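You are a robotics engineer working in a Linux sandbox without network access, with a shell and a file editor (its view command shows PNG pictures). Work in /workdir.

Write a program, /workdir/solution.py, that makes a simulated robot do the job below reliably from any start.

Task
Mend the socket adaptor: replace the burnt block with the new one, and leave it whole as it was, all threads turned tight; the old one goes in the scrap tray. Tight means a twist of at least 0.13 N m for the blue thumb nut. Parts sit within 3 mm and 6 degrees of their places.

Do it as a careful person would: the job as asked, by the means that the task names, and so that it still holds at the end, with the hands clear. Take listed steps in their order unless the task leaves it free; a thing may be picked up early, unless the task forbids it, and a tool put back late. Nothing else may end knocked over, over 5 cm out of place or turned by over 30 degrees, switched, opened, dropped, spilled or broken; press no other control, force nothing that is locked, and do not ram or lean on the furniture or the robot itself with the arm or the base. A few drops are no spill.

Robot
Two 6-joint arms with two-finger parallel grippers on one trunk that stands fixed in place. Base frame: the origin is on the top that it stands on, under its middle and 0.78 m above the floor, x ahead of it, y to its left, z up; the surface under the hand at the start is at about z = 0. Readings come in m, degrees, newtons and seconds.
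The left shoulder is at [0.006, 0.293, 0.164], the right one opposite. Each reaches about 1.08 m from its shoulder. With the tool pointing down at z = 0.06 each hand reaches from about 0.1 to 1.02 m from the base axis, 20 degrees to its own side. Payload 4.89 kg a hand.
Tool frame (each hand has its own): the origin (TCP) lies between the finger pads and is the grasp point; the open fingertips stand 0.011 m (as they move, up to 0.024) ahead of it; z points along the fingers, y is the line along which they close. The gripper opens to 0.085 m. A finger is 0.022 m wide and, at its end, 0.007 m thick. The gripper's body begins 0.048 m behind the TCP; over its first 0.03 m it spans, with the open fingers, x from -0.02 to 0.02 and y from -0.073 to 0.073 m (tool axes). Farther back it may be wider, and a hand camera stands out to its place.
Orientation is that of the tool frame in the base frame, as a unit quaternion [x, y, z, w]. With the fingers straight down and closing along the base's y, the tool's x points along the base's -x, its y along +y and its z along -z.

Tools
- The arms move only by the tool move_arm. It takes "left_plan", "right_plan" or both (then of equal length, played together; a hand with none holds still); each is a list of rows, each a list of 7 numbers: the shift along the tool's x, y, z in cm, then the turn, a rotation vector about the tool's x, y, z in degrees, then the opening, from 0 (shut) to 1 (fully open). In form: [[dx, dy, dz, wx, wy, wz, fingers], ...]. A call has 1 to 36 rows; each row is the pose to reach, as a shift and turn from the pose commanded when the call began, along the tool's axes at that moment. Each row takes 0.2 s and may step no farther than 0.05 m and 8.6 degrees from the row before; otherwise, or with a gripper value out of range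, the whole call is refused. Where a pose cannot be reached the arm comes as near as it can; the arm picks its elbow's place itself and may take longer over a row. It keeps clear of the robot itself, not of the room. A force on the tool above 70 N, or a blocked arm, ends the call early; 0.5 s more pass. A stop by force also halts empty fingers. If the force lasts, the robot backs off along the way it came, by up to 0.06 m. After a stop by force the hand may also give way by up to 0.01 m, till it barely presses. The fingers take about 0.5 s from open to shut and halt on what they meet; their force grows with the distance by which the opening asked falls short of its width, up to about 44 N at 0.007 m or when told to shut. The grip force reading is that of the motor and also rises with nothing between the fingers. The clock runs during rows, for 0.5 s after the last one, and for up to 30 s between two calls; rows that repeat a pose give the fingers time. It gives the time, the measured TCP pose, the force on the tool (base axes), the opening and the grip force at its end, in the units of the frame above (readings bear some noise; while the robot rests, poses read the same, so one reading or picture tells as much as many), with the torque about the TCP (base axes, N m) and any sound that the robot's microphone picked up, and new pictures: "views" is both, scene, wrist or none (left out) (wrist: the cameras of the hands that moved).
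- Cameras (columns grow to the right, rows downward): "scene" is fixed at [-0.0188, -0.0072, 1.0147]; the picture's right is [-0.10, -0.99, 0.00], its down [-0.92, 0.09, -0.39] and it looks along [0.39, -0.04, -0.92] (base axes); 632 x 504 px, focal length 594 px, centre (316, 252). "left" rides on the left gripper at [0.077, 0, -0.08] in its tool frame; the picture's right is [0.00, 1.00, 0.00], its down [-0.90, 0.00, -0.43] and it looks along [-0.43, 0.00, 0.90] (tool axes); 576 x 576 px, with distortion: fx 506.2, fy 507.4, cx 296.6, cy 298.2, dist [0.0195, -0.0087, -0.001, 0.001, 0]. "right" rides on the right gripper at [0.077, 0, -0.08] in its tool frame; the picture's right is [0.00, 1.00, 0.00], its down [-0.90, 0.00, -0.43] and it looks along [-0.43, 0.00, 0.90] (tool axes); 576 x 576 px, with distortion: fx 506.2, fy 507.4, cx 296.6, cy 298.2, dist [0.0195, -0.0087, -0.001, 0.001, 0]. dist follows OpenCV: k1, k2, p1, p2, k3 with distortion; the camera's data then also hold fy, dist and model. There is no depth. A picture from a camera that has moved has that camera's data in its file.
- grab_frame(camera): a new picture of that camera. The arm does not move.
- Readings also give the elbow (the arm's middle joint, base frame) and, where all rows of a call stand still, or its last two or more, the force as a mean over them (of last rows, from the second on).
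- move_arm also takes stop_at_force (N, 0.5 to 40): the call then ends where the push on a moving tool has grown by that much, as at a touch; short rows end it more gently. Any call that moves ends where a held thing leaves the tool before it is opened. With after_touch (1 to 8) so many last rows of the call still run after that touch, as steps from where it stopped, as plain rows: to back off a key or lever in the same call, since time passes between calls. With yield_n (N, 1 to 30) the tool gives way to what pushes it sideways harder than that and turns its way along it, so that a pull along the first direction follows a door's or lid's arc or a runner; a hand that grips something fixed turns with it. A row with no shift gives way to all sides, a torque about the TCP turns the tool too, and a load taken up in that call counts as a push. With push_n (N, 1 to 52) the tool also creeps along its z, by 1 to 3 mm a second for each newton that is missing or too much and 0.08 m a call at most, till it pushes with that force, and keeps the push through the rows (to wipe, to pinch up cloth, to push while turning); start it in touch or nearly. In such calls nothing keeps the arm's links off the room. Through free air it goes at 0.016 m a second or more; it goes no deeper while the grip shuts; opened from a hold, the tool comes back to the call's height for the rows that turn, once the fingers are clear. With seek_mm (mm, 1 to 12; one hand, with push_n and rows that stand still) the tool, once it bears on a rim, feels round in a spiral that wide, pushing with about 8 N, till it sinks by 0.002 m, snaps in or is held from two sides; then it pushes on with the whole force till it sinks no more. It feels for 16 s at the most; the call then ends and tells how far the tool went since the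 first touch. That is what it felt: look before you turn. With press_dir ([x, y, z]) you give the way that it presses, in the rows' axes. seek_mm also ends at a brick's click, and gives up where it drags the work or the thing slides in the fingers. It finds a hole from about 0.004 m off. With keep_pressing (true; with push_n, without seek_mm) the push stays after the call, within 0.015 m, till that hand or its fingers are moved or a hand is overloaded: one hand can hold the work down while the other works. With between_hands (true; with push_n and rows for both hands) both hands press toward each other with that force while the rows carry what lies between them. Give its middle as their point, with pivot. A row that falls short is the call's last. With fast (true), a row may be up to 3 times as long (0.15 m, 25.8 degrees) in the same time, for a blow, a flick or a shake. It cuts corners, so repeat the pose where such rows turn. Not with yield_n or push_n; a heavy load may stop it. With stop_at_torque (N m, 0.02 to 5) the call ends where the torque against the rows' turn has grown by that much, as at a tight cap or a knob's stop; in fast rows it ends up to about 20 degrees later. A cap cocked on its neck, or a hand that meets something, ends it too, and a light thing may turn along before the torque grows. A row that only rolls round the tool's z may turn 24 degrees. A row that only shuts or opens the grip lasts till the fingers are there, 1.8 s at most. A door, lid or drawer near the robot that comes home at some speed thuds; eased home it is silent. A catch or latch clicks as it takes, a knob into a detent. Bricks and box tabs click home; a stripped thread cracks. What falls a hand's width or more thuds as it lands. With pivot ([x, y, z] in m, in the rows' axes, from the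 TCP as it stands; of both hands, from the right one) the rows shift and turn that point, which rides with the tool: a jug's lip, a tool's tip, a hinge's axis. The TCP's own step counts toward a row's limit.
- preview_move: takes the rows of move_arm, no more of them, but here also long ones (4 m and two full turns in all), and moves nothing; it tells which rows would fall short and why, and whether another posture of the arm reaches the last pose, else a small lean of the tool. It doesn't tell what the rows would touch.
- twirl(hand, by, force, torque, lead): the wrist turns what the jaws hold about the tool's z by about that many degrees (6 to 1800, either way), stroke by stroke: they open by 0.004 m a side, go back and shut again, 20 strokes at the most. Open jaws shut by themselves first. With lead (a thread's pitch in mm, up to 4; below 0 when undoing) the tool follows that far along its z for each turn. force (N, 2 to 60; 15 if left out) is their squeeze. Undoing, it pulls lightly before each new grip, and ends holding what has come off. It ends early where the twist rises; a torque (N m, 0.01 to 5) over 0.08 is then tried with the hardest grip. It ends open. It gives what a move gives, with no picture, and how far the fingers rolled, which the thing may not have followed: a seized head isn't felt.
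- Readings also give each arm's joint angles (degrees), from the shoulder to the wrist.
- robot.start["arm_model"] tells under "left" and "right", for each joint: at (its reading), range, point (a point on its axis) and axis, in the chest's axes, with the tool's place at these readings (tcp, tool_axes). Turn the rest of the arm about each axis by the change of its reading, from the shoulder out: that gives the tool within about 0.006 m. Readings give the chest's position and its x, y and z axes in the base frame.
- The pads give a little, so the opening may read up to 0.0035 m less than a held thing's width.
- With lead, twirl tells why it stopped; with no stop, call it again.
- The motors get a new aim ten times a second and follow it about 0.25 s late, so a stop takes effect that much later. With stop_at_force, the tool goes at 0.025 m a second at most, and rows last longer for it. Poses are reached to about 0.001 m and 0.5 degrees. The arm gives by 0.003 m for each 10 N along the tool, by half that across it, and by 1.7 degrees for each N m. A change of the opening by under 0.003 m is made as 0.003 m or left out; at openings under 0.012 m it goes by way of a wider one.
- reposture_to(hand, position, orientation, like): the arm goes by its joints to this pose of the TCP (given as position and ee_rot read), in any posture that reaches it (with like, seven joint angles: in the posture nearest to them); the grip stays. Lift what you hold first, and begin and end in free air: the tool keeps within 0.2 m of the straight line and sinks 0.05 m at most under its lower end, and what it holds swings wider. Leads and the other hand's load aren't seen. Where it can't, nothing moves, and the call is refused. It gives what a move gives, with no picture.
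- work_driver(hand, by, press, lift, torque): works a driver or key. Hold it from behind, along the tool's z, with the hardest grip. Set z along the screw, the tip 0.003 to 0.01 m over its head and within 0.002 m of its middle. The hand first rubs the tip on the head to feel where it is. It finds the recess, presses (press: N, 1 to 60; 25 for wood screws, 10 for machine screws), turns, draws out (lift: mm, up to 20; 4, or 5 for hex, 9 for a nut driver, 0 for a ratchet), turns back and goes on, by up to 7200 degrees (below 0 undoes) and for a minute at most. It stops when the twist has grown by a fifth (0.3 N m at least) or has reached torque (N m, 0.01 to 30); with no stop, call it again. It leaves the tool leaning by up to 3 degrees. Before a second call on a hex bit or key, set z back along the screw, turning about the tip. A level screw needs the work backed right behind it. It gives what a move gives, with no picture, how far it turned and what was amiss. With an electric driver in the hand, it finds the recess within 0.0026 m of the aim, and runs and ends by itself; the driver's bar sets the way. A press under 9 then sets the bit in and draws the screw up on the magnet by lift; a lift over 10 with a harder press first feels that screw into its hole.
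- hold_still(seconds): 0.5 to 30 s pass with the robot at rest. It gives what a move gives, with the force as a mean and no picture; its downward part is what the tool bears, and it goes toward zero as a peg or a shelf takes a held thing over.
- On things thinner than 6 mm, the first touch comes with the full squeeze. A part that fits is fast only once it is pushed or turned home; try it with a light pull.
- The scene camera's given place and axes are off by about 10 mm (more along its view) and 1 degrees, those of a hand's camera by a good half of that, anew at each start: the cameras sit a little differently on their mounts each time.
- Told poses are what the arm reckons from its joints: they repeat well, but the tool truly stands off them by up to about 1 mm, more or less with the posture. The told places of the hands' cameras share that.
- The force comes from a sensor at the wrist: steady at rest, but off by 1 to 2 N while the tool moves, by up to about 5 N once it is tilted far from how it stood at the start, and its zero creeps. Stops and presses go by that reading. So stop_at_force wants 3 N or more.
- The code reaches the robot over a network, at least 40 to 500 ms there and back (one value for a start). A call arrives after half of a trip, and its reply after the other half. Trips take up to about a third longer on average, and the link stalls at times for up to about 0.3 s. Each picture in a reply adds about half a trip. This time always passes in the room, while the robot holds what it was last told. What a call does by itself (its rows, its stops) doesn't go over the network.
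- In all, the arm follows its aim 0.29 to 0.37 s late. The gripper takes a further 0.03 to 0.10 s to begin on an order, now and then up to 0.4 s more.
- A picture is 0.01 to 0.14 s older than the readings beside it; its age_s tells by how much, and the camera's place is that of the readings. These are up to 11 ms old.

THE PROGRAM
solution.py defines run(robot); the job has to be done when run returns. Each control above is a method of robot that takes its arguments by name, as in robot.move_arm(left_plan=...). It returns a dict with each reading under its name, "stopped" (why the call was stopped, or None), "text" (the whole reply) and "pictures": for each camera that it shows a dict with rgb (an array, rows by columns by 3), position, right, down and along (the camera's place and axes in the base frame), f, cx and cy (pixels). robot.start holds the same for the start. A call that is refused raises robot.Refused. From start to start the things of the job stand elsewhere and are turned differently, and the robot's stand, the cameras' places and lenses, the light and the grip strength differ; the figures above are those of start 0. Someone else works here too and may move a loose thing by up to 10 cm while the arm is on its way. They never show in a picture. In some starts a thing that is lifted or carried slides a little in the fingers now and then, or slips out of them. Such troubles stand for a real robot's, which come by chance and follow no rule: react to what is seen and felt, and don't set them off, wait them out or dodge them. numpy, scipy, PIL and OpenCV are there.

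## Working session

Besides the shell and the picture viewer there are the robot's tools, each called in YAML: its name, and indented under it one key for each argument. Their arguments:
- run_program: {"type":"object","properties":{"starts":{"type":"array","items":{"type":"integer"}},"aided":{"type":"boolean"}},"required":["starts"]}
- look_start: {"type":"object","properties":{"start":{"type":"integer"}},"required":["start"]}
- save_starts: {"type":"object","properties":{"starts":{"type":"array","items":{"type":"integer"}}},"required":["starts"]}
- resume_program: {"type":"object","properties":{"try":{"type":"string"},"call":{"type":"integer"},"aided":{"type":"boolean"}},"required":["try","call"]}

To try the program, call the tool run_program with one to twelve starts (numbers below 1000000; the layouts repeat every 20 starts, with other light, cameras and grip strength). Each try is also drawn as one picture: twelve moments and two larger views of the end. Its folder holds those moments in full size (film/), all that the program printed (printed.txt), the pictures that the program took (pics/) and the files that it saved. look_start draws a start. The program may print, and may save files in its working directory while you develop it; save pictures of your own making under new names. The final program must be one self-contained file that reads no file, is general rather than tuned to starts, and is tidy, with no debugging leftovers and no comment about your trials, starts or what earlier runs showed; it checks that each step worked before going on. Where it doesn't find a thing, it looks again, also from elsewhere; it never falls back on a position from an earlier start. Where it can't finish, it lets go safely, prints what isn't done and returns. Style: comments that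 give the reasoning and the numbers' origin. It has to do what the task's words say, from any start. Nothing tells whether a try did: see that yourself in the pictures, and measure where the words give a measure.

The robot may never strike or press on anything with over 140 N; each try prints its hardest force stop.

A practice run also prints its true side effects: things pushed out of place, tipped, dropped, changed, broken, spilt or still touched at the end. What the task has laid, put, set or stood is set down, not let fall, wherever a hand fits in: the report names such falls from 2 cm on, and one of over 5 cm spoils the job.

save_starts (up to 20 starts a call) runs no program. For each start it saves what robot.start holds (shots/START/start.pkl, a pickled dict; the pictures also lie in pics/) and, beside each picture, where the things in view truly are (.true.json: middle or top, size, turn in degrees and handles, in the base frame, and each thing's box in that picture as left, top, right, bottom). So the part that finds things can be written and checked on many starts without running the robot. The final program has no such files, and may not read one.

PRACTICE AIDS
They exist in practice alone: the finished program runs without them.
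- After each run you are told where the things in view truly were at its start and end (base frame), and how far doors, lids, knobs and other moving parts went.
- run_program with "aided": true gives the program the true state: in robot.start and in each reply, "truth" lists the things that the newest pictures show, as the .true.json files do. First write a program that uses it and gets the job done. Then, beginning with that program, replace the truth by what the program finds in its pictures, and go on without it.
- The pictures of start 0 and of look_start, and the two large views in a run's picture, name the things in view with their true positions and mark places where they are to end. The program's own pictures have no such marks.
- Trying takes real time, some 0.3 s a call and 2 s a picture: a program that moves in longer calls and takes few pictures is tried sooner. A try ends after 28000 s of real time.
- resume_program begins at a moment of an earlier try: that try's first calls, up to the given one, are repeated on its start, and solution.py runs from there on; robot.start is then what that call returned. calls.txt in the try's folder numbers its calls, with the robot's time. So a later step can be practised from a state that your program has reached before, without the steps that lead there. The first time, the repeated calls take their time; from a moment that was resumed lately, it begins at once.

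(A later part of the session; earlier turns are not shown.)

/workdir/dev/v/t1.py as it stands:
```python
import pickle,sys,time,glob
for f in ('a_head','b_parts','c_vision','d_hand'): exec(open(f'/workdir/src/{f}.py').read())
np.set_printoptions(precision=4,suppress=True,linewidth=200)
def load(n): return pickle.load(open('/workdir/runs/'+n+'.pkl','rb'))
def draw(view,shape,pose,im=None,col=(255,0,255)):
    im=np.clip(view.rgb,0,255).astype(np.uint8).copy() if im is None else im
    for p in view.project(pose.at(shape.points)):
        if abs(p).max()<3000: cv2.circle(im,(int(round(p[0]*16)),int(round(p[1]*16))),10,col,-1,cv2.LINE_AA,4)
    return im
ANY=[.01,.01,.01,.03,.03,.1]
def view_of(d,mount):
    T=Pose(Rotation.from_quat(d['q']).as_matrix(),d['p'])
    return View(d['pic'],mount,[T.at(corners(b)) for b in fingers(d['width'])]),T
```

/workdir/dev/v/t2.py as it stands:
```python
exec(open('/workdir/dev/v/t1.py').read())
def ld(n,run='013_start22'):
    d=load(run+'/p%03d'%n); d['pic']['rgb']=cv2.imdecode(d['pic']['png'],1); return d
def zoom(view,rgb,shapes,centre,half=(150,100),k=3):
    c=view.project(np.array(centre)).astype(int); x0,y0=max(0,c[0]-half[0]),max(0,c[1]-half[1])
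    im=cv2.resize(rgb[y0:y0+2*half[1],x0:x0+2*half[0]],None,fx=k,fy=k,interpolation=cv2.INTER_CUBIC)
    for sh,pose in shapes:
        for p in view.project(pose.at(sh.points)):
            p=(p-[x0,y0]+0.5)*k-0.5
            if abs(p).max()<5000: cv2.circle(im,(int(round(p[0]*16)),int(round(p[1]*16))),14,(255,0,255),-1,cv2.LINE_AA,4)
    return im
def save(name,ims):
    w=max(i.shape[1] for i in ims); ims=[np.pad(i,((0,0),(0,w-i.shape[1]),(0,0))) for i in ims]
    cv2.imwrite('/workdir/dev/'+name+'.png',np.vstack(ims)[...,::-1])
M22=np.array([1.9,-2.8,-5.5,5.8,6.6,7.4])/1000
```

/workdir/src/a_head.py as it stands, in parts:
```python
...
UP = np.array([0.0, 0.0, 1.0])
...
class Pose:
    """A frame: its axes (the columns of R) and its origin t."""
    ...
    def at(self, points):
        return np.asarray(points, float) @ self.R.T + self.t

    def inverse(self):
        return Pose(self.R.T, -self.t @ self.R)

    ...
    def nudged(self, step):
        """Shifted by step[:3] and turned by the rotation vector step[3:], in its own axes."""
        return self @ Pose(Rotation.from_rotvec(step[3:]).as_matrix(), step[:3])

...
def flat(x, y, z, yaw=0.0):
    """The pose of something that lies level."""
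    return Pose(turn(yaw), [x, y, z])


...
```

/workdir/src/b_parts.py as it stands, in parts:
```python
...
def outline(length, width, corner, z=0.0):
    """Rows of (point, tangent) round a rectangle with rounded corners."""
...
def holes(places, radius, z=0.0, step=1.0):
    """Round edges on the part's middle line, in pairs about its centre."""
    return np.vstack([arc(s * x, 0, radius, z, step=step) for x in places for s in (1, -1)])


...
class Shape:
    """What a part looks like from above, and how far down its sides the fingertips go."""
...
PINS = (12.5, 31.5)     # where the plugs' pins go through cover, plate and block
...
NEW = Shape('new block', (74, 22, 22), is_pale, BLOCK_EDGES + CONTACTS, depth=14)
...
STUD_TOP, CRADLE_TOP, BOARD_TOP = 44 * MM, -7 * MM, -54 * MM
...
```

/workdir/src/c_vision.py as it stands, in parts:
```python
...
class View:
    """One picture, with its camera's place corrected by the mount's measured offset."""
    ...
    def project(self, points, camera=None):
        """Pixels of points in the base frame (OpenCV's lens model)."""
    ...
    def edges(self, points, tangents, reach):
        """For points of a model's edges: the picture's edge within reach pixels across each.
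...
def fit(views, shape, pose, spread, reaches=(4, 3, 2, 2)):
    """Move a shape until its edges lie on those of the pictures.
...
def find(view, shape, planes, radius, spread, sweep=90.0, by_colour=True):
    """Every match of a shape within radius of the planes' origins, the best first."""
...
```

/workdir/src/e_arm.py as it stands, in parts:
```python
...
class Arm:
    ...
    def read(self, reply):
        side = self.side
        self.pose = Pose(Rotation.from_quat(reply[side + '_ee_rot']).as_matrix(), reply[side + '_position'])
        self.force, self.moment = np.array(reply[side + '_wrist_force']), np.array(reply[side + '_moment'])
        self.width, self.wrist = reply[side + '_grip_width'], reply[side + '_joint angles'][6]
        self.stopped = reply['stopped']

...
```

run_program:
  starts: [23,24,25,26,27,28,29,30,31,32]
  aided: true

```text
start 23: the program ran to its end; ended at 93 s after 57 calls; force stops 0; side effects: none; picture: runs/014_start23/film.png
truly, at the start (base frame, m): new block middle [0.315, -0.145, 0.02], turned -90.0 degrees; socket adaptor cover middle [0.335, 0.04, 0.079], turned -90.0 degrees; blue thumb nut middle [0.335, 0.096, 0.102], turned -90.0 degrees; blue thumb nut middle [0.335, -0.016, 0.102], turned -90.0 degrees; scrap tray top [0.42, -0.145, 0.013], turned -90.0 degrees; leaflet middle [0.63, 0.15, 0.133], turned -90.0 degrees; spray head middle [0.624, -0.415, 0.111], turned 152.0 degrees; heat dial middle [0.674, -0.214, 0.101], turned to 0.0 degrees (shut 0.0, open 270.0); red iron middle [0.692, -0.171, 0.129], turned 150.0 degrees; iron cord middle [0.855, 0.067, 0.079]; scrap tray middle [0.42, -0.145, 0.023], turned -90.0 degrees; iron plug middle [0.935, 0.242, 0.085], turned -81.0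 degrees; hanging socket middle [0.915, 0.244, 0.044], turned -81.0 degrees; purple spray bottle middle [0.621, -0.414, 0.081], turned 152.0 degrees; socket adaptor base middle [0.335, 0.04, 0.06], turned -90.0 degrees; socket repair board middle [0.345, -0.02, 0.028], turned -90.0 degrees
truly, at the end (base frame, m): new block middle [0.295, -0.122, 0.02], turned -90.0 degrees; red guard plate middle [0.335, 0.04, 0.079], turned -90.0 degrees; socket adaptor cover middle [0.335, 0.04, 0.079], turned -90.0 degrees; blue thumb nut middle [0.335, 0.096, 0.102], turned -90.0 degrees; blue thumb nut middle [0.335, -0.016, 0.102], turned -90.0 degrees; scrap tray top [0.42, -0.145, 0.013], turned -90.0 degrees; socket adaptor base middle [0.335, 0.04, 0.06], turned -90.0 degrees; scrap tray middle [0.42, -0.145, 0.023], turned -90.0 degrees; socket repair board middle [0.345, -0.02, 0.028], turned -90.0 degrees
truly, parts that move: heat dial turns from 0 (shut) to 270 (open) degrees: 0 at the start, 0 to 0 on the way, 0 at the end
Done.
calls 57 clock 92.8 wall 149 began 23:11:17

start 24: the program ran to its end; ended at 92 s after 56 calls; force stops 0; side effects: none; picture: runs/014_start24/film.png
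truly, at the start (base frame, m): new block middle [0.315, -0.095, 0.02], turned -90.0 degrees; socket adaptor cover middle [0.335, 0.09, 0.079], turned -90.0 degrees; blue thumb nut middle [0.335, 0.146, 0.102], turned -90.0 degrees; blue thumb nut middle [0.335, 0.034, 0.102], turned -90.0 degrees; scrap tray top [0.42, -0.095, 0.013], turned -90.0 degrees; spray head middle [0.624, -0.365, 0.111], turned 152.0 degrees; heat dial middle [0.674, -0.163, 0.101], turned to 0.0 degrees (shut 0.0, open 270.0); red iron middle [0.692, -0.121, 0.129], turned 150.0 degrees; purple spray bottle middle [0.621, -0.363, 0.081], turned 152.0 degrees; scrap tray middle [0.42, -0.095, 0.023], turned -90.0 degrees; leaflet middle [0.63, 0.2, 0.133], turned -90.0 degrees; socket repair board middle [0.345, 0.03, 0.028], turned -90.0 degrees; iron plug middle [0.935, 0.292, 0.085], turned -81.0 degrees; socket adaptor base middle [0.335, 0.09, 0.06], turned -90.0 degrees; hanging socket middle [0.915, 0.295, 0.044], turned -81.0 degrees
truly, at the end (base frame, m): new block middle [0.295, -0.07, 0.02], turned -90.0 degrees; red guard plate middle [0.335, 0.09, 0.079], turned -90.0 degrees; socket adaptor cover middle [0.335, 0.09, 0.079], turned -90.0 degrees; blue thumb nut middle [0.335, 0.146, 0.102], turned -90.0 degrees; blue thumb nut middle [0.335, 0.034, 0.102], turned -90.0 degrees; scrap tray top [0.42, -0.095, 0.013], turned -90.0 degrees; socket adaptor base middle [0.335, 0.09, 0.06], turned -90.0 degrees; scrap tray middle [0.42, -0.095, 0.023], turned -90.0 degrees; socket repair board middle [0.345, 0.03, 0.028], turned -90.0 degrees; heat dial middle [0.674, -0.163, 0.101], turned to 0.0 degrees (shut 0.0, open 270.0); bunch of keys middle [0.208, -0.394, 0.004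], turned -90.0 degrees
truly, parts that move: heat dial turns from 0 (shut) to 270 (open) degrees: 0 at the start, 0 to 0 on the way, 0 at the end; left brass key turns from -60 (shut) to 60 (open) degrees: -60 at the start, -60 to -60 on the way, -60 at the end; right brass key turns from -60 (shut) to 60 (open) degrees: -60 at the start, -60 to -60 on the way, -60 at the end
Done.
calls 56 clock 92.2 wall 139 began 23:12:13

start 25: the program ran to its end; ended at 89 s after 57 calls; force stops 0; side effects: none; picture: runs/014_start25/film.png
truly, at the start (base frame, m): new block middle [0.315, -0.095, 0.02], turned -90.0 degrees; socket adaptor cover middle [0.335, 0.09, 0.079], turned -90.0 degrees; blue thumb nut middle [0.335, 0.146, 0.102], turned -90.0 degrees; blue thumb nut middle [0.335, 0.034, 0.102], turned -90.0 degrees; scrap tray top [0.42, -0.095, 0.013], turned -90.0 degrees; heat dial middle [0.674, -0.163, 0.101], turned to 0.0 degrees (shut 0.0, open 270.0); spray head middle [0.624, -0.365, 0.111], turned 152.0 degrees; red iron middle [0.692, -0.121, 0.129], turned 150.0 degrees; leaflet middle [0.63, 0.2, 0.133], turned -90.0 degrees; scrap tray middle [0.42, -0.095, 0.023], turned -90.0 degrees; purple spray bottle middle [0.621, -0.363, 0.081], turned 152.0 degrees; socket adaptor base middle [0.335, 0.09, 0.06], turned -90.0 degrees; socket repair board middle [0.345, 0.03, 0.028], turned -90.0 degrees; iron plug middle [0.935, 0.292, 0.085], turned -81.0 degrees
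truly, at the end (base frame, m): new block middle [0.294, -0.07, 0.02], turned -90.0 degrees; red guard plate middle [0.335, 0.09, 0.079], turned -90.0 degrees; socket adaptor cover middle [0.335, 0.09, 0.079], turned -90.0 degrees; blue thumb nut middle [0.335, 0.146, 0.102], turned -90.0 degrees; blue thumb nut middle [0.335, 0.034, 0.102], turned -90.0 degrees; scrap tray top [0.42, -0.095, 0.013], turned -90.0 degrees; socket adaptor base middle [0.335, 0.09, 0.06], turned -90.0 degrees; scrap tray middle [0.42, -0.095, 0.023], turned -90.0 degrees; socket repair board middle [0.345, 0.03, 0.028], turned -90.0 degrees; heat dial middle [0.674, -0.163, 0.101], turned to 0.0 degrees (shut 0.0, open 270.0); bunch of keys middle [0.208, -0.394, 0.004], turned -90.0 degrees
truly, parts that move: heat dial turns from 0 (shut) to 270 (open) degrees: 0 at the start, 0 to 0 on the way, 0 at the end; left brass key turns from -60 (shut) to 60 (open) degrees: -60 at the start, -60 to -60 on the way, -60 at the end
Done.
calls 57 clock 88.8 wall 141 began 23:12:16

start 26: the program ran to its end; ended at 109 s after 55 calls; force stops 0; side effects: none; picture: runs/014_start26/film.png
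truly, at the start (base frame, m): new block middle [0.315, -0.145, 0.02], turned -90.0 degrees; socket adaptor cover middle [0.335, 0.04, 0.079], turned -90.0 degrees; blue thumb nut middle [0.335, 0.096, 0.102], turned -90.0 degrees; blue thumb nut middle [0.335, -0.016, 0.102], turned -90.0 degrees; scrap tray top [0.42, -0.145, 0.013], turned -90.0 degrees; leaflet middle [0.63, 0.15, 0.133], turned -90.0 degrees; spray head middle [0.624, -0.415, 0.111], turned 152.0 degrees; heat dial middle [0.674, -0.213, 0.101], turned to 0.0 degrees (shut 0.0, open 270.0); red iron middle [0.692, -0.171, 0.129], turned 150.0 degrees; socket adaptor base middle [0.335, 0.04, 0.06], turned -90.0 degrees; purple spray bottle middle [0.621, -0.413, 0.081], turned 152.0 degrees; scrap tray middle [0.42, -0.145, 0.023], turned -90.0 degrees; socket repair board middle [0.345, -0.02, 0.028], turned -90.0 degrees
truly, at the end (base frame, m): new block middle [0.294, -0.12, 0.02], turned -90.0 degrees; red guard plate middle [0.335, 0.04, 0.079], turned -90.0 degrees; socket adaptor cover middle [0.335, 0.04, 0.079], turned -90.0 degrees; blue thumb nut middle [0.335, 0.096, 0.102], turned -90.0 degrees; blue thumb nut middle [0.335, -0.016, 0.102], turned -90.0 degrees; scrap tray top [0.42, -0.145, 0.013], turned -90.0 degrees; socket adaptor base middle [0.335, 0.04, 0.06], turned -90.0 degrees; scrap tray middle [0.42, -0.145, 0.023], turned -90.0 degrees; socket repair board middle [0.345, -0.02, 0.028], turned -90.0 degrees; bunch of keys middle [0.208, -0.444, 0.004], turned -90.0 degrees
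truly, parts that move: heat dial turns from 0 (shut) to 270 (open) degrees: 0 at the start, 0 to 0 on the way, 0 at the end; left brass key turns from -60 (shut) to 60 (open) degrees: -60 at the start, -60 to -60 on the way, -60 at the end; right brass key turns from -60 (shut) to 60 (open) degrees: -60 at the start, -60 to -60 on the way, -60 at the end
Done.
calls 55 clock 108.5 wall 166 began 23:11:49

start 27: the program ran to its end; ended at 104 s after 57 calls; force stops 0; side effects: none; picture: runs/014_start27/film.png
truly, at the start (base frame, m): new block middle [0.315, -0.145, 0.02], turned -90.0 degrees; socket adaptor cover middle [0.335, 0.04, 0.079], turned -90.0 degrees; blue thumb nut middle [0.335, 0.096, 0.102], turned -90.0 degrees; blue thumb nut middle [0.335, -0.016, 0.102], turned -90.0 degrees; scrap tray top [0.42, -0.145, 0.013], turned -90.0 degrees; spray head middle [0.624, -0.415, 0.111], turned 152.0 degrees; heat dial middle [0.674, -0.214, 0.101], turned to 0.0 degrees (shut 0.0, open 270.0); leaflet middle [0.63, 0.15, 0.133], turned -90.0 degrees; spray trigger middle [0.657, -0.433, 0.162], turned to -0.0 degrees (shut 0.0, open 20.0); red iron middle [0.692, -0.171, 0.129], turned 150.0 degrees; purple spray bottle middle [0.621, -0.414, 0.081], turned 152.0 degrees; scrap tray middle [0.42, -0.145, 0.023], turned -90.0 degrees; iron plug middle [0.935, 0.242, 0.085], turned -81.0 degrees; hanging socket middle [0.915, 0.244, 0.044], turned -81.0 degrees; iron cord middle [0.855, 0.067, 0.079]
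truly, at the end (base frame, m): new block middle [0.296, -0.121, 0.02], turned -90.0 degrees; red guard plate middle [0.335, 0.04, 0.079], turned -90.0 degrees; socket adaptor cover middle [0.335, 0.04, 0.079], turned -90.0 degrees; blue thumb nut middle [0.335, 0.096, 0.102], turned -90.0 degrees; blue thumb nut middle [0.335, -0.016, 0.102], turned -90.0 degrees; scrap tray top [0.42, -0.145, 0.013], turned -90.0 degrees; socket adaptor base middle [0.335, 0.04, 0.06], turned -90.0 degrees; scrap tray middle [0.42, -0.145, 0.023], turned -90.0 degrees; socket repair board middle [0.345, -0.02, 0.028], turned -90.0 degrees; heat dial middle [0.674, -0.214, 0.101], turned to 0.0 degrees (shut 0.0, open 270.0); bunch of keys middle [0.207, -0.444, 0.004], turned -90.0 degrees
truly, parts that move: heat dial turns from 0 (shut) to 270 (open) degrees: 0 at the start, 0 to 0 on the way, 0 at the end; spray trigger turns from 0 (shut) to 20 (open) degrees: -0 at the start, -0 to -0 on the way, -0 at the end; left brass key turns from -60 (shut) to 60 (open) degrees: -60 at the start, -60 to -60 on the way, -60 at the end; right brass key turns from -60 (shut) to 60 (open) degrees: -60 at the start, -60 to -60 on the way, -60 at the end
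Done.
calls 57 clock 104.2 wall 156 began 23:11:49

start 28: the program ran to its end; ended at 94 s after 57 calls; force stops 0; side effects: none; picture: runs/014_start28/film.png
truly, at the start (base frame, m): new block middle [0.315, -0.195, 0.02], turned -90.0 degrees; socket adaptor cover middle [0.335, -0.01, 0.079], turned -90.0 degrees; blue thumb nut middle [0.335, 0.046, 0.102], turned -90.0 degrees; blue thumb nut middle [0.335, -0.066, 0.102], turned -90.0 degrees; scrap tray top [0.42, -0.195, 0.013], turned -90.0 degrees; spray head middle [0.624, -0.465, 0.111], turned 152.0 degrees; spray nozzle middle [0.668, -0.488, 0.199], turned to 90.0 degrees (shut 0.0, open 90.0); leaflet middle [0.63, 0.1, 0.133], turned -90.0 degrees; heat dial middle [0.674, -0.264, 0.101], turned to 0.0 degrees (shut 0.0, open 270.0); purple spray bottle middle [0.621, -0.464, 0.081], turned 152.0 degrees; red iron middle [0.692, -0.221, 0.129], turned 150.0 degrees; socket adaptor base middle [0.335, -0.01, 0.06], turned -90.0 degrees; scrap tray middle [0.42, -0.195, 0.023], turned -90.0 degrees; iron cord middle [0.855, 0.017, 0.079]; socket repair board middle [0.345, -0.07, 0.028], turned -90.0 degrees; folded brown cloth middle [0.427, -0.725, 0.119], its own corners [[0.293, -0.614, 0.117], [0.295, -0.62, 0.119], [0.299, -0.621, 0.121], [0.306, -0.617, 0.122]], 27% lying open
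truly, at the end (base frame, m): new block middle [0.296, -0.171, 0.02], turned -90.0 degrees; red guard plate middle [0.335, -0.01, 0.079], turned -90.0 degrees; socket adaptor cover middle [0.335, -0.01, 0.079], turned -90.0 degrees; blue thumb nut middle [0.335, 0.046, 0.102], turned -90.0 degrees; blue thumb nut middle [0.335, -0.066, 0.102], turned -90.0 degrees; scrap tray top [0.42, -0.195, 0.013], turned -90.0 degrees; socket adaptor base middle [0.335, -0.01, 0.06], turned -90.0 degrees; scrap tray middle [0.42, -0.195, 0.023], turned -90.0 degrees; socket repair board middle [0.345, -0.07, 0.028], turned -90.0 degrees; heat dial middle [0.674, -0.264, 0.101], turned to 0.0 degrees (shut 0.0, open 270.0); bunch of keys middle [0.207, -0.494, 0.004], turned -90.0 degrees
truly, parts that move: spray nozzle turns from 0 (shut) to 90 (open) degrees: 90 at the start, 90 to 90 on the way, 90 at the end; heat dial turns from 0 (shut) to 270 (open) degrees: 0 at the start, 0 to 0 on the way, 0 at the end; left brass key turns from -60 (shut) to 60 (open) degrees: -60 at the start, -60 to -60 on the way, -60 at the end; right brass key turns from -60 (shut) to 60 (open) degrees: -60 at the start, -60 to -60 on the way, -60 at the end
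Done.
calls 57 clock 93.8 wall 153 began 23:11:49

start 29: the program ran to its end; ended at 88 s after 58 calls; force stops 0; side effects: none; picture: runs/014_start29/film.png
truly, at the start (base frame, m): new block middle [0.315, -0.145, 0.02], turned -90.0 degrees; socket adaptor cover middle [0.335, 0.04, 0.079], turned -90.0 degrees; blue thumb nut middle [0.335, 0.096, 0.102], turned -90.0 degrees; blue thumb nut middle [0.335, -0.016, 0.102], turned -90.0 degrees; scrap tray top [0.42, -0.145, 0.013], turned -90.0 degrees; heat dial middle [0.674, -0.213, 0.101], turned to 0.0 degrees (shut 0.0, open 270.0); leaflet middle [0.63, 0.15, 0.133], turned -90.0 degrees; red iron middle [0.692, -0.171, 0.129], turned 150.0 degrees; spray head middle [0.624, -0.415, 0.111], turned 152.0 degrees; spray nozzle middle [0.668, -0.438, 0.199], turned to 90.0 degrees (shut 0.0, open 90.0); scrap tray middle [0.42, -0.145, 0.023], turned -90.0 degrees; spray trigger middle [0.657, -0.433, 0.162], turned to -0.0 degrees (shut 0.0, open 20.0); purple spray bottle middle [0.621, -0.413, 0.081], turned 152.0 degrees; socket adaptor base middle [0.335, 0.04, 0.06], turned -90.0 degrees; socket repair board middle [0.345, -0.02, 0.028], turned -90.0 degrees; iron cord middle [0.855, 0.068, 0.079]
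truly, at the end (base frame, m): new block middle [0.296, -0.121, 0.02], turned -90.0 degrees; red guard plate middle [0.335, 0.04, 0.079], turned -90.0 degrees; socket adaptor cover middle [0.335, 0.04, 0.079], turned -90.0 degrees; blue thumb nut middle [0.335, 0.096, 0.102], turned -90.0 degrees; blue thumb nut middle [0.335, -0.016, 0.102], turned -90.0 degrees; scrap tray top [0.42, -0.145, 0.013], turned -90.0 degrees; socket adaptor base middle [0.335, 0.04, 0.06], turned -90.0 degrees; scrap tray middle [0.42, -0.145, 0.023], turned -90.0 degrees; socket repair board middle [0.345, -0.02, 0.028], turned -90.0 degrees; heat dial middle [0.674, -0.213, 0.101], turned to 0.0 degrees (shut 0.0, open 270.0); bunch of keys middle [0.208, -0.444, 0.004], turned -90.0 degrees
truly, parts that move: heat dial turns from 0 (shut) to 270 (open) degrees: 0 at the start, 0 to 0 on the way, 0 at the end; spray nozzle turns from 0 (shut) to 90 (open) degrees: 90 at the start, 90 to 90 on the way, 90 at the end; spray trigger turns from 0 (shut) to 20 (open) degrees: -0 at the start, -0 to -0 on the way, -0 at the end; left brass key turns from -60 (shut) to 60 (open) degrees: -60 at the start, -60 to -60 on the way, -60 at the end; right brass key turns from -60 (shut) to 60 (open) degrees: -60 at the start, -60 to -60 on the way, -60 at the end
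Done.
calls 58 clock 87.6 wall 149 began 23:11:17

start 30: the program ran to its end; ended at 92 s after 56 calls; force stops 0; side effects: none; picture: runs/014_start30/film.png
truly, at the start (base frame, m): new block middle [0.315, -0.145, 0.02], turned -90.0 degrees; socket adaptor cover middle [0.335, 0.04, 0.079], turned -90.0 degrees; blue thumb nut middle [0.335, 0.096, 0.102], turned -90.0 degrees; blue thumb nut middle [0.335, -0.016, 0.102], turned -90.0 degrees; scrap tray top [0.42, -0.145, 0.013], turned -90.0 degrees; spray head middle [0.624, -0.415, 0.111], turned 152.0 degrees; spray nozzle middle [0.668, -0.438, 0.199], turned to 90.0 degrees (shut 0.0, open 90.0); spray trigger middle [0.657, -0.433, 0.162], turned to -0.0 degrees (shut 0.0, open 20.0); heat dial middle [0.674, -0.214, 0.101], turned to 0.0 degrees (shut 0.0, open 270.0); red iron middle [0.692, -0.171, 0.129], turned 150.0 degrees; leaflet middle [0.63, 0.15, 0.133], turned -90.0 degrees; purple spray bottle middle [0.621, -0.414, 0.081], turned 152.0 degrees; scrap tray middle [0.42, -0.145, 0.023], turned -90.0 degrees; socket adaptor base middle [0.335, 0.04, 0.06], turned -90.0 degrees
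truly, at the end (base frame, m): new block middle [0.276, -0.121, 0.02], turned -90.0 degrees; socket adaptor cover middle [0.335, 0.04, 0.079], turned -90.0 degrees; blue thumb nut middle [0.335, 0.096, 0.102], turned -90.0 degrees; blue thumb nut middle [0.335, -0.016, 0.102], turned -90.0 degrees; scrap tray top [0.42, -0.145, 0.013], turned -90.0 degrees; socket adaptor base middle [0.335, 0.04, 0.06], turned -90.0 degrees; scrap tray middle [0.42, -0.145, 0.023], turned -90.0 degrees; socket repair board middle [0.345, -0.02, 0.028], turned -90.0 degrees
truly, parts that move: spray nozzle turns from 0 (shut) to 90 (open) degrees: 90 at the start, 90 to 90 on the way, 90 at the end; spray trigger turns from 0 (shut) to 20 (open) degrees: -0 at the start, -0 to -0 on the way, -0 at the end; heat dial turns from 0 (shut) to 270 (open) degrees: 0 at the start, 0 to 0 on the way, 0 at the end; left brass key turns from -60 (shut) to 60 (open) degrees: -60 at the start, -60 to -60 on the way, -60 at the end; right brass key turns from -60 (shut) to 60 (open) degrees: -60 at the start, -60 to -60 on the way, -60 at the end
Done.
calls 56 clock 91.6 wall 150 began 23:11:19

start 31: the program ran to its end; ended at 87 s after 57 calls; force stops 0; side effects: none; picture: runs/014_start31/film.png
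truly, at the start (base frame, m): new block middle [0.315, -0.145, 0.02], turned -90.0 degrees; socket adaptor cover middle [0.335, 0.04, 0.079], turned -90.0 degrees; blue thumb nut middle [0.335, 0.096, 0.102], turned -90.0 degrees; blue thumb nut middle [0.335, -0.016, 0.102], turned -90.0 degrees; scrap tray top [0.42, -0.145, 0.013], turned -90.0 degrees; leaflet middle [0.63, 0.15, 0.133], turned -90.0 degrees; heat dial middle [0.674, -0.213, 0.101], turned to 0.0 degrees (shut 0.0, open 270.0); spray head middle [0.624, -0.415, 0.111], turned 152.0 degrees; red iron middle [0.692, -0.171, 0.129], turned 150.0 degrees; scrap tray middle [0.42, -0.145, 0.023], turned -90.0 degrees; socket adaptor base middle [0.335, 0.04, 0.06], turned -90.0 degrees; purple spray bottle middle [0.621, -0.413, 0.081], turned 152.0 degrees; socket repair board middle [0.345, -0.02, 0.028], turned -90.0 degrees
truly, at the end (base frame, m): new block middle [0.295, -0.121, 0.02], turned -90.0 degrees; red guard plate middle [0.335, 0.04, 0.079], turned -90.0 degrees; socket adaptor cover middle [0.335, 0.04, 0.079], turned -90.0 degrees; blue thumb nut middle [0.335, 0.096, 0.102], turned -90.0 degrees; blue thumb nut middle [0.335, -0.016, 0.102], turned -90.0 degrees; scrap tray top [0.42, -0.145, 0.013], turned -90.0 degrees; socket adaptor base middle [0.335, 0.04, 0.06], turned -90.0 degrees; scrap tray middle [0.42, -0.145, 0.023], turned -90.0 degrees; socket repair board middle [0.345, -0.02, 0.028], turned -90.0 degrees; heat dial middle [0.674, -0.213, 0.101], turned to 0.0 degrees (shut 0.0, open 270.0); bunch of keys middle [0.208, -0.444, 0.004], turned -90.0 degrees
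truly, parts that move: heat dial turns from 0 (shut) to 270 (open) degrees: 0 at the start, 0 to 0 on the way, 0 at the end; left brass key turns from -60 (shut) to 60 (open) degrees: -60 at the start, -60 to -60 on the way, -60 at the end; right brass key turns from -60 (shut) to 60 (open) degrees: -60 at the start, -60 to -60 on the way, -60 at the end
Done.
calls 57 clock 86.8 wall 146 began 23:11:19

start 32: the program ran to its end; ended at 104 s after 57 calls; force stops 0; side effects: none; picture: runs/014_start32/film.png
truly, at the start (base frame, m): new block middle [0.315, -0.145, 0.02], turned -90.0 degrees; socket adaptor cover middle [0.335, 0.04, 0.079], turned -90.0 degrees; blue thumb nut middle [0.335, 0.096, 0.102], turned -90.0 degrees; blue thumb nut middle [0.335, -0.016, 0.102], turned -90.0 degrees; scrap tray top [0.42, -0.145, 0.013], turned -90.0 degrees; spray head middle [0.624, -0.415, 0.111], turned 152.0 degrees; spray nozzle middle [0.668, -0.438, 0.199], turned to 90.0 degrees (shut 0.0, open 90.0); spray trigger middle [0.657, -0.433, 0.162], turned to -0.0 degrees (shut 0.0, open 20.0); heat dial middle [0.674, -0.214, 0.101], turned to 0.0 degrees (shut 0.0, open 270.0); red iron middle [0.692, -0.171, 0.129], turned 150.0 degrees; leaflet middle [0.63, 0.15, 0.133], turned -90.0 degrees; purple spray bottle middle [0.621, -0.414, 0.081], turned 152.0 degrees; scrap tray middle [0.42, -0.145, 0.023], turned -90.0 degrees; socket adaptor base middle [0.335, 0.04, 0.06], turned -90.0 degrees; iron cord middle [0.855, 0.067, 0.079]
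truly, at the end (base frame, m): new block middle [0.295, -0.121, 0.02], turned -90.0 degrees; red guard plate middle [0.335, 0.04, 0.079], turned -90.0 degrees; socket adaptor cover middle [0.335, 0.04, 0.079], turned -90.0 degrees; blue thumb nut middle [0.335, 0.096, 0.102], turned -90.0 degrees; blue thumb nut middle [0.335, -0.016, 0.102], turned -90.0 degrees; scrap tray top [0.42, -0.145, 0.013], turned -90.0 degrees; socket adaptor base middle [0.335, 0.04, 0.06], turned -90.0 degrees; scrap tray middle [0.42, -0.145, 0.023], turned -90.0 degrees; socket repair board middle [0.345, -0.02, 0.028], turned -90.0 degrees; bunch of keys middle [0.207, -0.444, 0.004], turned -90.0 degrees
truly, parts that move: spray nozzle turns from 0 (shut) to 90 (open) degrees: 90 at the start, 90 to 90 on the way, 90 at the end; spray trigger turns from 0 (shut) to 20 (open) degrees: -0 at the start, -0 to -0 on the way, -0 at the end; heat dial turns from 0 (shut) to 270 (open) degrees: 0 at the start, 0 to 0 on the way, 0 at the end
Done.
calls 57 clock 103.9 wall 162 began 23:11:48
```

```bash
cd /workdir; for r in runs/014*; do echo "== $r"; grep '>> check_grasp\|!!\|>> calibrate\|>> shut_on' $r/log.txt | sed 's/   >> //' | tail -n +2 | cut -c1-100 | sed 's/check_grasp  -> //; s/grasp //; s/shut_on new block ->/SHUT/' | tr '\n' '|' ; echo; grep 'find new block' $r/log.txt | grep -c '\[\]'; done
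```

```text
== runs/014_start23
calibrate  -> [[0.007, 0.0041, -0.0023, -0.0062, -0.0028, 0.0102], [335.2, 39.6, 96.4] y90.0 t0.0]  |SHUT True [0.1, 0.2, 9.8] y0.0 t0.2 |True [0.1, -0.1, 10.6] y-0.2 t0.2 |True [-0.3, -0.0, 10.7] y-0.0 t0.1 |True [-0.4, 0.1, 13.6] y-0.1 t0.2 |SHUT True [-0.3, -0.0, 10.1] y0.0 t0.1 |True [-1.3, 0.3, 12.8] y-0.0 t0.2 |True [-0.7, 0.2, 12.6] y0.0 t0.1 |True [-1.6, -0.0, 13.1] y-0.1 t0.2 |
0
== runs/014_start24
calibrate  -> [[0.005, -0.001, -0.0062, -0.0039, -0.009, 0.0101], [335.2, 90.8, 96.2] y89.9 t0.0]  |SHUT True [0.5, -0.1, 10.0] y0.3 t0.5 |True [0.5, -0.2, 10.5] y0.1 t0.5 |True [0.5, -0.0, 10.7] y0.1 t0.5 |True [-0.0, 0.3, 11.2] y0.2 t0.5 |SHUT True [-0.2, 0.2, 9.0] y0.1 t0.1 |True [-0.4, -0.2, 11.0] y0.1 t0.1 |True [-0.1, 0.2, 10.9] y0.1 t0.1 |True [-0.6, -0.1, 10.7] y0.1 t0.1 |
0
== runs/014_start25
calibrate  -> [[0.0023, 0.0018, 0.0029, 0.0092, 0.0005, 0.0135], [334.9, 89.6, 95.5] y89.8 t0.0]  |SHUT True [0.1, 0.2, 9.3] y0.1 t0.1 |True [-1.1, 0.0, 11.0] y0.2 t0.1 |True [-1.2, -0.1, 10.4] y0.2 t0.3 |True [-1.1, -0.2, 11.1] y0.2 t0.1 |SHUT True [0.2, -0.2, 9.6] y0.2 t0.1 |True [-1.0, -0.3, 11.8] y0.2 t0.1 |True [-0.8, -0.4, 11.5] y0.2 t0.2 |True [-0.9, -0.1, 11.6] y0.2 t0.1 |
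0
== runs/014_start26
calibrate  -> [[-0.002, 0.0015, -0.0017, -0.0005, 0.004, 0.0075], [335.0, 40.4, 96.1] y89.8 t0.0]  |SHUT True [0.2, 0.2, 10.1] y0.0 t0.2 |True [0.1, -0.4, 11.0] y0.1 t2.5 |True [-0.1, -0.3, 11.8] y0.2 t2.5 |True [-0.5, -0.7, 11.8] y0.2 t2.5 |SHUT True [0.0, 0.2, 9.8] y0.2 t0.2 |True [-0.4, -0.4, 10.7] y0.3 t0.2 |True [-0.2, -0.4, 10.3] y0.3 t0.3 |True [-0.6, -0.3, 10.8] y0.3 t0.2 |
0
== runs/014_start27
calibrate  -> [[0.0011, 0.0024, -0.0037, 0.0003, -0.0044, 0.0067], [335.5, 40.0, 96.5] y90.1 t0.0]  |SHUT True [0.2, -0.3, 9.2] y-179.8 t0.3 |True [-0.4, 0.2, 10.2] y179.8 t0.1 |True [-0.9, 0.5, 10.7] y180.0 t0.2 |True [-0.9, 0.0, 10.1] y179.8 t0.0 |SHUT True [-0.0, 0.5, 9.4] y179.9 t0.2 |True [-0.9, 0.2, 10.7] y179.9 t0.2 |True [-0.8, 0.0, 13.1] y180.0 t0.1 |True [-1.4, 0.4, 13.5] y-180.0 t0.2 |
0
== runs/014_start28
calibrate  -> [[0.0021, 0.0005, -0.0069, 0.001, -0.0031, -0.0061], [335.1, -10.4, 96.1] y90.0 t0.0] |SHUT True [0.3, 0.6, 9.3] y-179.8 t0.3 |True [-1.8, -0.2, 12.2] y179.8 t3.5 |True [-1.5, -0.4, 11.9] y180.0 t3.5 |True [-1.4, -0.6, 12.2] y179.9 t3.5 |SHUT True [0.4, 0.1, 9.5] y-179.9 t0.1 |True [-0.5, -0.3, 12.1] y179.9 t0.2 |True [-0.5, -0.2, 12.1] y-180.0 t0.1 |True [-1.3, -0.2, 12.6] y-179.9 t0.1 |
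0
== runs/014_start29
calibrate  -> [[0.0031, 0.0029, -0.0038, -0.0078, 0.0049, 0.0017], [334.9, 40.1, 96.3] y90.4 t0.0]  |SHUT True [0.1, 0.5, 9.4] y-0.1 t0.1 |True [-0.1, -0.2, 11.0] y-0.3 t2.0 |True [-0.2, 0.1, 13.6] y-0.4 t1.8 |True [-0.8, 0.2, 13.7] y-0.4 t2.0 |SHUT True [-0.1, -0.2, 9.6] y0.2 t0.2 |True [-1.0, 0.3, 11.7] y-0.1 t0.2 |True [-1.2, 0.2, 11.8] y-0.2 t0.2 |True [-0.8, 0.1, 11.8] y-0.0 t0.1 |
0
== runs/014_start30
calibrate  -> [[-0.0017, -0.0005, 0.002, -0.0091, 0.0023, -0.0023], [334.4, 39.8, 95.8] y90.3 t0.0] |SHUT True [-0.0, -0.1, 10.2] y179.8 t0.2 |True [-1.4, 0.0, 12.7] y180.0 t0.3 |True [-0.8, 0.1, 12.2] y179.9 t0.3 |True [-1.4, 0.1, 12.5] y179.9 t0.3 |SHUT True [-0.3, -0.1, 9.6] y179.8 t0.3 |True [-1.4, 0.1, 11.2] y179.9 t0.3 |True [-0.9, -0.0, 10.6] y179.8 t0.2 |True [-1.2, -0.0, 11.0] y179.9 t0.4 |
0
== runs/014_start31
calibrate  -> [[0.001, 0.0006, -0.0113, -0.0092, -0.0089, 0.0], [334.1, 39.8, 96.1] y90.1 t0.0]  |SHUT True [0.2, -0.1, 10.1] y-0.2 t0.2 |True [-0.8, 0.2, 12.7] y0.0 t0.2 |True [-0.8, -0.0, 12.1] y0.0 t0.2 |True [-0.4, 0.2, 15.7] y0.1 t0.4 |SHUT True [-0.9, -0.1, 9.9] y-0.1 t0.0 |True [-1.9, 0.1, 12.2] y-0.1 t0.0 |True [-1.7, 0.1, 11.7] y-0.1 t0.3 |True [-2.2, 0.0, 12.6] y-0.0 t0.3 |
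0
== runs/014_start32
calibrate  -> [[0.0059, -0.0069, 0.008, 0.0108, -0.0051, -0.0], [335.0, 39.7, 96.1] y90.0 t0.0]  |SHUT True [-0.1, 0.3, 9.7] y0.1 t0.1 |True [-0.3, -0.2, 10.7] y-0.1 t2.3 |True [-0.7, -0.1, 11.2] y-0.0 t2.2 |True [-0.3, -0.5, 10.9] y-0.1 t2.3 |SHUT True [0.2, 0.1, 9.8] y-0.3 t0.1 |True [-0.8, -0.1, 11.7] y-0.1 t0.1 |True [-0.7, -0.0, 11.7] y-0.1 t0.2 |True [-0.6, -0.1, 11.3] y-0.0 t0.1 |
0
```

```bash
cd /workdir; cat > dev/v/g1.py <<'E'
exec(open('/workdir/dev/v/t2.py').read())
import os
for r in sorted(glob.glob('/workdir/runs/014*')):
    s=''
    for f in sorted(glob.glob(r+'/p*.pkl')):
        d=pickle.load(open(f,'rb'))
        t=[x for x in d['truth'] if x['name']=='new block']
        if d['held'] and t:
            T=Pose(Rotation.from_quat(d['q']).as_matrix(),d['p']); c=T.inverse().at(np.array(t[0]['centre'])+[0,0,.011])*1000
            s+=' %s(%.1f %.1f t%d)'%(f[-7:-4],c[0],c[2],t[0]['tilt'])
    print(r[-7:],s)
E
python3 dev/v/g1.py
cat > dev/v/g2.py <<'E'
exec(open('/workdir/dev/v/t2.py').read())
row=[]
for r,n in (('014_start31',None),('014_start28',None),('014_start23',None),('014_start30',None)):
    fs=[f for f in sorted(glob.glob('/workdir/runs/'+r+'/p*.pkl')) if pickle.load(open(f,'rb'))['held']]
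    d=ld(int(fs[2][-7:-4]),r); v=View(d['pic'],d['mount']); T=Pose(Rotation.from_quat(d['q']).as_matrix(),d['p'])
    p=T@flat(0,0,0).nudged(np.r_[0,0,.0097,np.pi,0,0])
    m=find(v,NEW,[p],.012,(0.003, 0.002, 0.003, 0.02, 0.1, 0.03),sweep=4,by_colour=False)
    print(r,[(np.round(T.inverse().at(x.pose.t)*1000,1),round(x.score,2),round(x.pose.tilt,1)) for x in m])
    f=fit([v],NEW,p,(0.003, 0.002, 0.003, 0.02, 0.1, 0.03)); print('  direct',np.round(T.inverse().at(f.pose.t)*1000,1),f.score,f.pose.tilt)
    row.append(zoom(v,d['pic']['rgb'],[(NEW,m[0].pose)],p.t+[0,0,0],(75,160),2)[:620])
save('z1',[np.hstack([np.pad(i,((0,640-i.shape[0]),(0,0),(0,0))) for i in row])])
E
python3 dev/v/g2.py
```

```text
start23  028(-0.2 10.6 t0) 030(0.0 10.4 t0) 032(0.1 13.0 t0) 047(-1.2 11.6 t0) 050(-0.5 12.7 t0) 052(-0.6 12.1 t0)
start24  028(0.8 10.5 t0) 030(1.0 10.1 t0) 032(0.8 11.1 t0) 046(0.9 10.3 t0) 049(0.7 10.0 t0) 051(0.4 10.5 t0)
start25  028(-0.8 9.6 t0) 031(-0.7 9.7 t0) 033(-0.8 9.5 t0) 047(-0.4 10.3 t0) 050(-1.1 10.0 t0) 052(-0.4 10.0 t0)
start26  027(0.3 10.6 t0) 030(0.5 11.5 t0) 032(0.5 11.0 t0) 046(0.9 9.9 t0) 048(0.9 9.9 t0) 050(0.4 10.2 t0)
start27  028(-0.5 10.0 t0) 030(-0.7 10.7 t0) 032(-0.2 9.9 t0) 046(0.1 9.7 t0) 049(-0.4 12.8 t0) 052(-0.8 13.0 t0)
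start28  028(-1.7 12.2 t0) 031(-1.5 11.8 t0) 033(-0.9 12.1 t0) 047(-0.2 11.3 t0) 050(0.0 11.3 t0) 052(-0.4 10.9 t0)
start29  028(-0.2 11.5 t0) 031(0.2 13.3 t1) 034(0.3 13.4 t1) 048(-0.5 11.1 t0) 051(-0.7 11.3 t0) 053(0.2 11.1 t0)
start30  027(-0.7 11.6 t0) 030(-0.6 11.1 t0) 032(-0.7 11.3 t0) 046(-0.3 10.0 t0) 049(0.1 9.7 t0) 051(-0.1 9.3 t0)
start31  027(-0.1 10.8 t0) 030(-0.2 11.1 t0) 032(0.5 14.6 t0) 047(-1.2 10.8 t0) 050(-1.0 11.2 t0) 052(-0.8 10.7 t0)
start32  028(-0.3 10.6 t0) 031(-0.3 10.3 t0) 033(0.2 10.7 t0) 047(-0.5 10.6 t0) 050(-0.1 10.7 t0) 052(-0.2 10.8 t0)
014_start31 [(array([-0.4,  0.2, 15.6]), np.float64(0.82), np.float64(0.9))]
  direct [-3.3  0.3 15.4] 0.2875654655590392 3.2296864320048386
014_start28 [(array([-1.5, -0.6, 12.3]), np.float64(0.77), np.float64(2.0))]
  direct [-1.4 -0.6 12.2] 0.7631578947368421 1.972066746142994
014_start23 [(array([-0.4,  0.1, 13.6]), np.float64(0.75), np.float64(1.0))]
  direct [-2.6  0.1 14.1] 0.3227327915660122 2.500623636574436
014_start30 [(array([-1.3,  0. , 12.4]), np.float64(0.74), np.float64(1.0))]
  direct [-1.4  0.1 12.4] 0.7456140350877193 1.009616319613807
```

View /workdir/dev/z1.png

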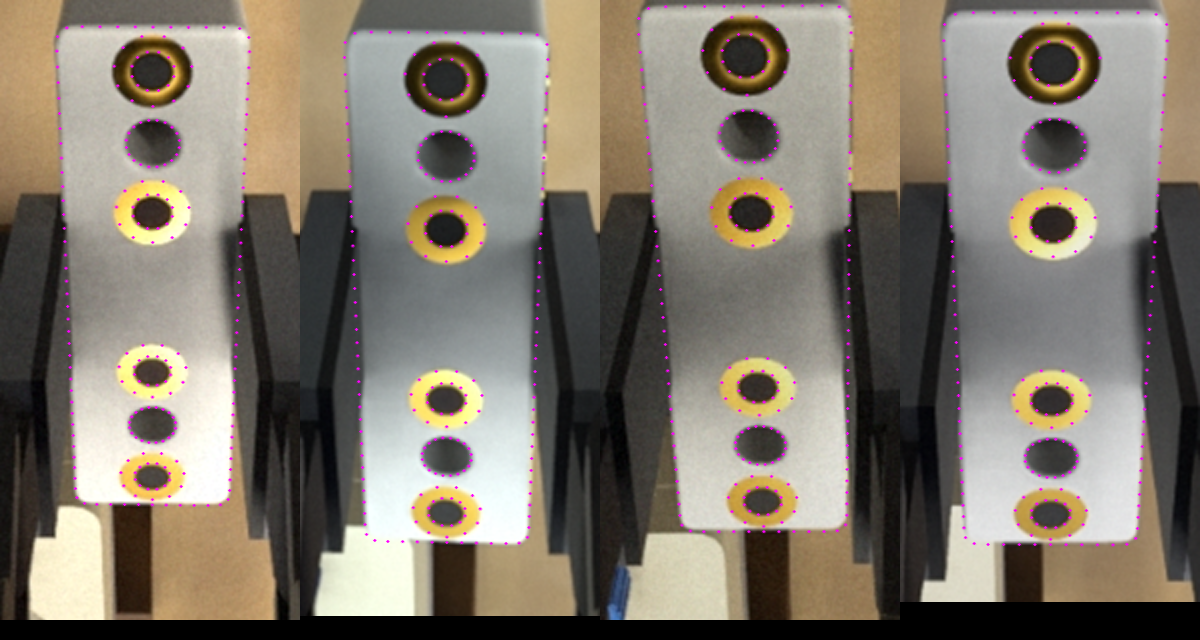

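```bash
cd /workdir; cat > dev/v/model.py <<'E'
exec(open('/workdir/dev/v/t2.py').read())
def outward(rows,kind):
    t=rows[:,3:]; n=np.cross(t,UP)
    if kind=='outline': n*=np.sign((n*rows[:,:3]).sum(1))[:,None]
    return n
def refine(shape,groups,items,iters=2):
    """groups: list of (name, rows, kind); items: (view, pose)"""
    par=np.zeros((len(groups),2))
    for it in range(iters):
        rows=[r.copy() for _,r,_ in groups]
        for k,(n,r,kind) in enumerate(groups):
            rows[k][:,:3]+=par[k,0]*outward(r,kind)+par[k,1]*UP
        sh=Shape('x',np.array([shape.length,shape.width,shape.height])*1000,None,rows)
        gid=np.concatenate([np.full(len(r),k) for k,r in enumerate(rows)]); N=np.vstack([outward(r,kind) for _,r,kind in groups])
        H=np.eye(2*len(groups))*1.0; b=-par.ravel()*1.0; sc=[]
        for v,p in items:
            f=fit([v],sh,p,(.003,.003,0,0,0,.05),reaches=(6,4,3,2,2)); P=f.pose; sc.append(f.score)
            if f.score<0.5: continue
            pixel,normal,off,w,seen=v.edges(P.at(sh.points),sh.tangents@P.R.T,3)
            d=lambda dp: ((v.project(P.at(sh.points+dp*1e-4))-pixel)*normal).sum(1)*10
            A=np.column_stack([x for k in range(len(groups)) for x in (d(N)*(gid==k),d(UP)*(gid==k))])
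            B=np.column_stack([d(np.array([1,0,0])),d(np.array([0,1,0])),d(np.cross(UP,sh.points)*20)])
            w=w/(1+(off/1.2)**2)
            K=np.linalg.solve((B.T*w)@B+1e-6*np.eye(3),(B.T*w)); A2=A-B@(K@A); o2=off-B@(K@off)
            H+=(A2.T*w)@A2; b+=(A2.T*w)@o2
        par+=np.linalg.solve(H,b).reshape(-1,2)
        print('score %.2f n=%d'%(np.mean(sc),len(sc)),{g[0]:np.round(p,2).tolist() for g,p in zip(groups,par)})
    return par
def pics(pattern):
    for f in sorted(glob.glob('/workdir/runs/'+pattern+'/p*.pkl')):
        d=pickle.load(open(f,'rb'))
        if d['base'] is None: continue
        d['pic']['rgb']=None; d['file']=f; yield d
def mk(d):
    d['pic']['rgb']=cv2.imdecode(d['pic']['png'],1); v,T=view_of(d,d['mount'])
    return (View(d['pic'],d['mount']) if d['held'] else v),T
def items_for(pattern,name,shape,zmax=.16):
    out=[]
    for d in pics(pattern):
        for t in d['truth'] or []:
            if name in t['name'] and not d['held'] and d['p'][2]<zmax and np.hypot(*(np.array(t['centre'])-d['p'])[:2])<0.01 and t['tilt']==0 and t['centre'][2]<0.03:
                v,T=mk(d); out.append((v,flat(*t['centre'][:2],d['base'][1][2]+BOARD_TOP+shape.height,t['yaw'])))
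    return out
E
cat > dev/v/m1.py <<'E'
exec(open('/workdir/dev/v/model.py').read())
it=items_for('014*','new block',NEW)
G=[('outline',outline(74,22,2),'outline'),('peg',holes([22],3.2),'h'),('in',holes(PINS,2.5,step=1.3),'h'),('ring',holes(PINS,4.5,step=2.5),'h')]
refine(NEW,G,it,3)
print('near only'); refine(NEW,G,[i for i in it if i[0].camera.t[2]<.15],2)
print('far only'); refine(NEW,G,[i for i in it if i[0].camera.t[2]>.15],2)
E
python3 dev/v/m1.py
```

```text
score 0.84 n=40 {'outline': [-0.03, -0.38], 'peg': [-0.0, -0.31], 'in': [-0.13, 0.01], 'ring': [0.05, -0.03]}
score 0.87 n=40 {'outline': [-0.05, -0.39], 'peg': [-0.01, -0.31], 'in': [-0.13, 0.03], 'ring': [0.06, -0.0]}
score 0.86 n=40 {'outline': [-0.06, -0.39], 'peg': [-0.01, -0.31], 'in': [-0.14, 0.04], 'ring': [0.06, 0.01]}
near only
score 0.83 n=20 {'outline': [-0.09, -0.26], 'peg': [0.03, -0.21], 'in': [-0.1, 0.11], 'ring': [0.04, 0.07]}
score 0.92 n=20 {'outline': [-0.13, -0.26], 'peg': [0.03, -0.19], 'in': [-0.11, 0.15], 'ring': [0.04, 0.1]}
far only
score 0.84 n=20 {'outline': [0.11, -0.8], 'peg': [-0.1, -0.72], 'in': [-0.2, -0.42], 'ring': [0.15, -0.07]}
score 0.85 n=20 {'outline': [0.12, -0.84], 'peg': [-0.1, -0.72], 'in': [-0.21, -0.4], 'ring': [0.18, 0.41]}
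```

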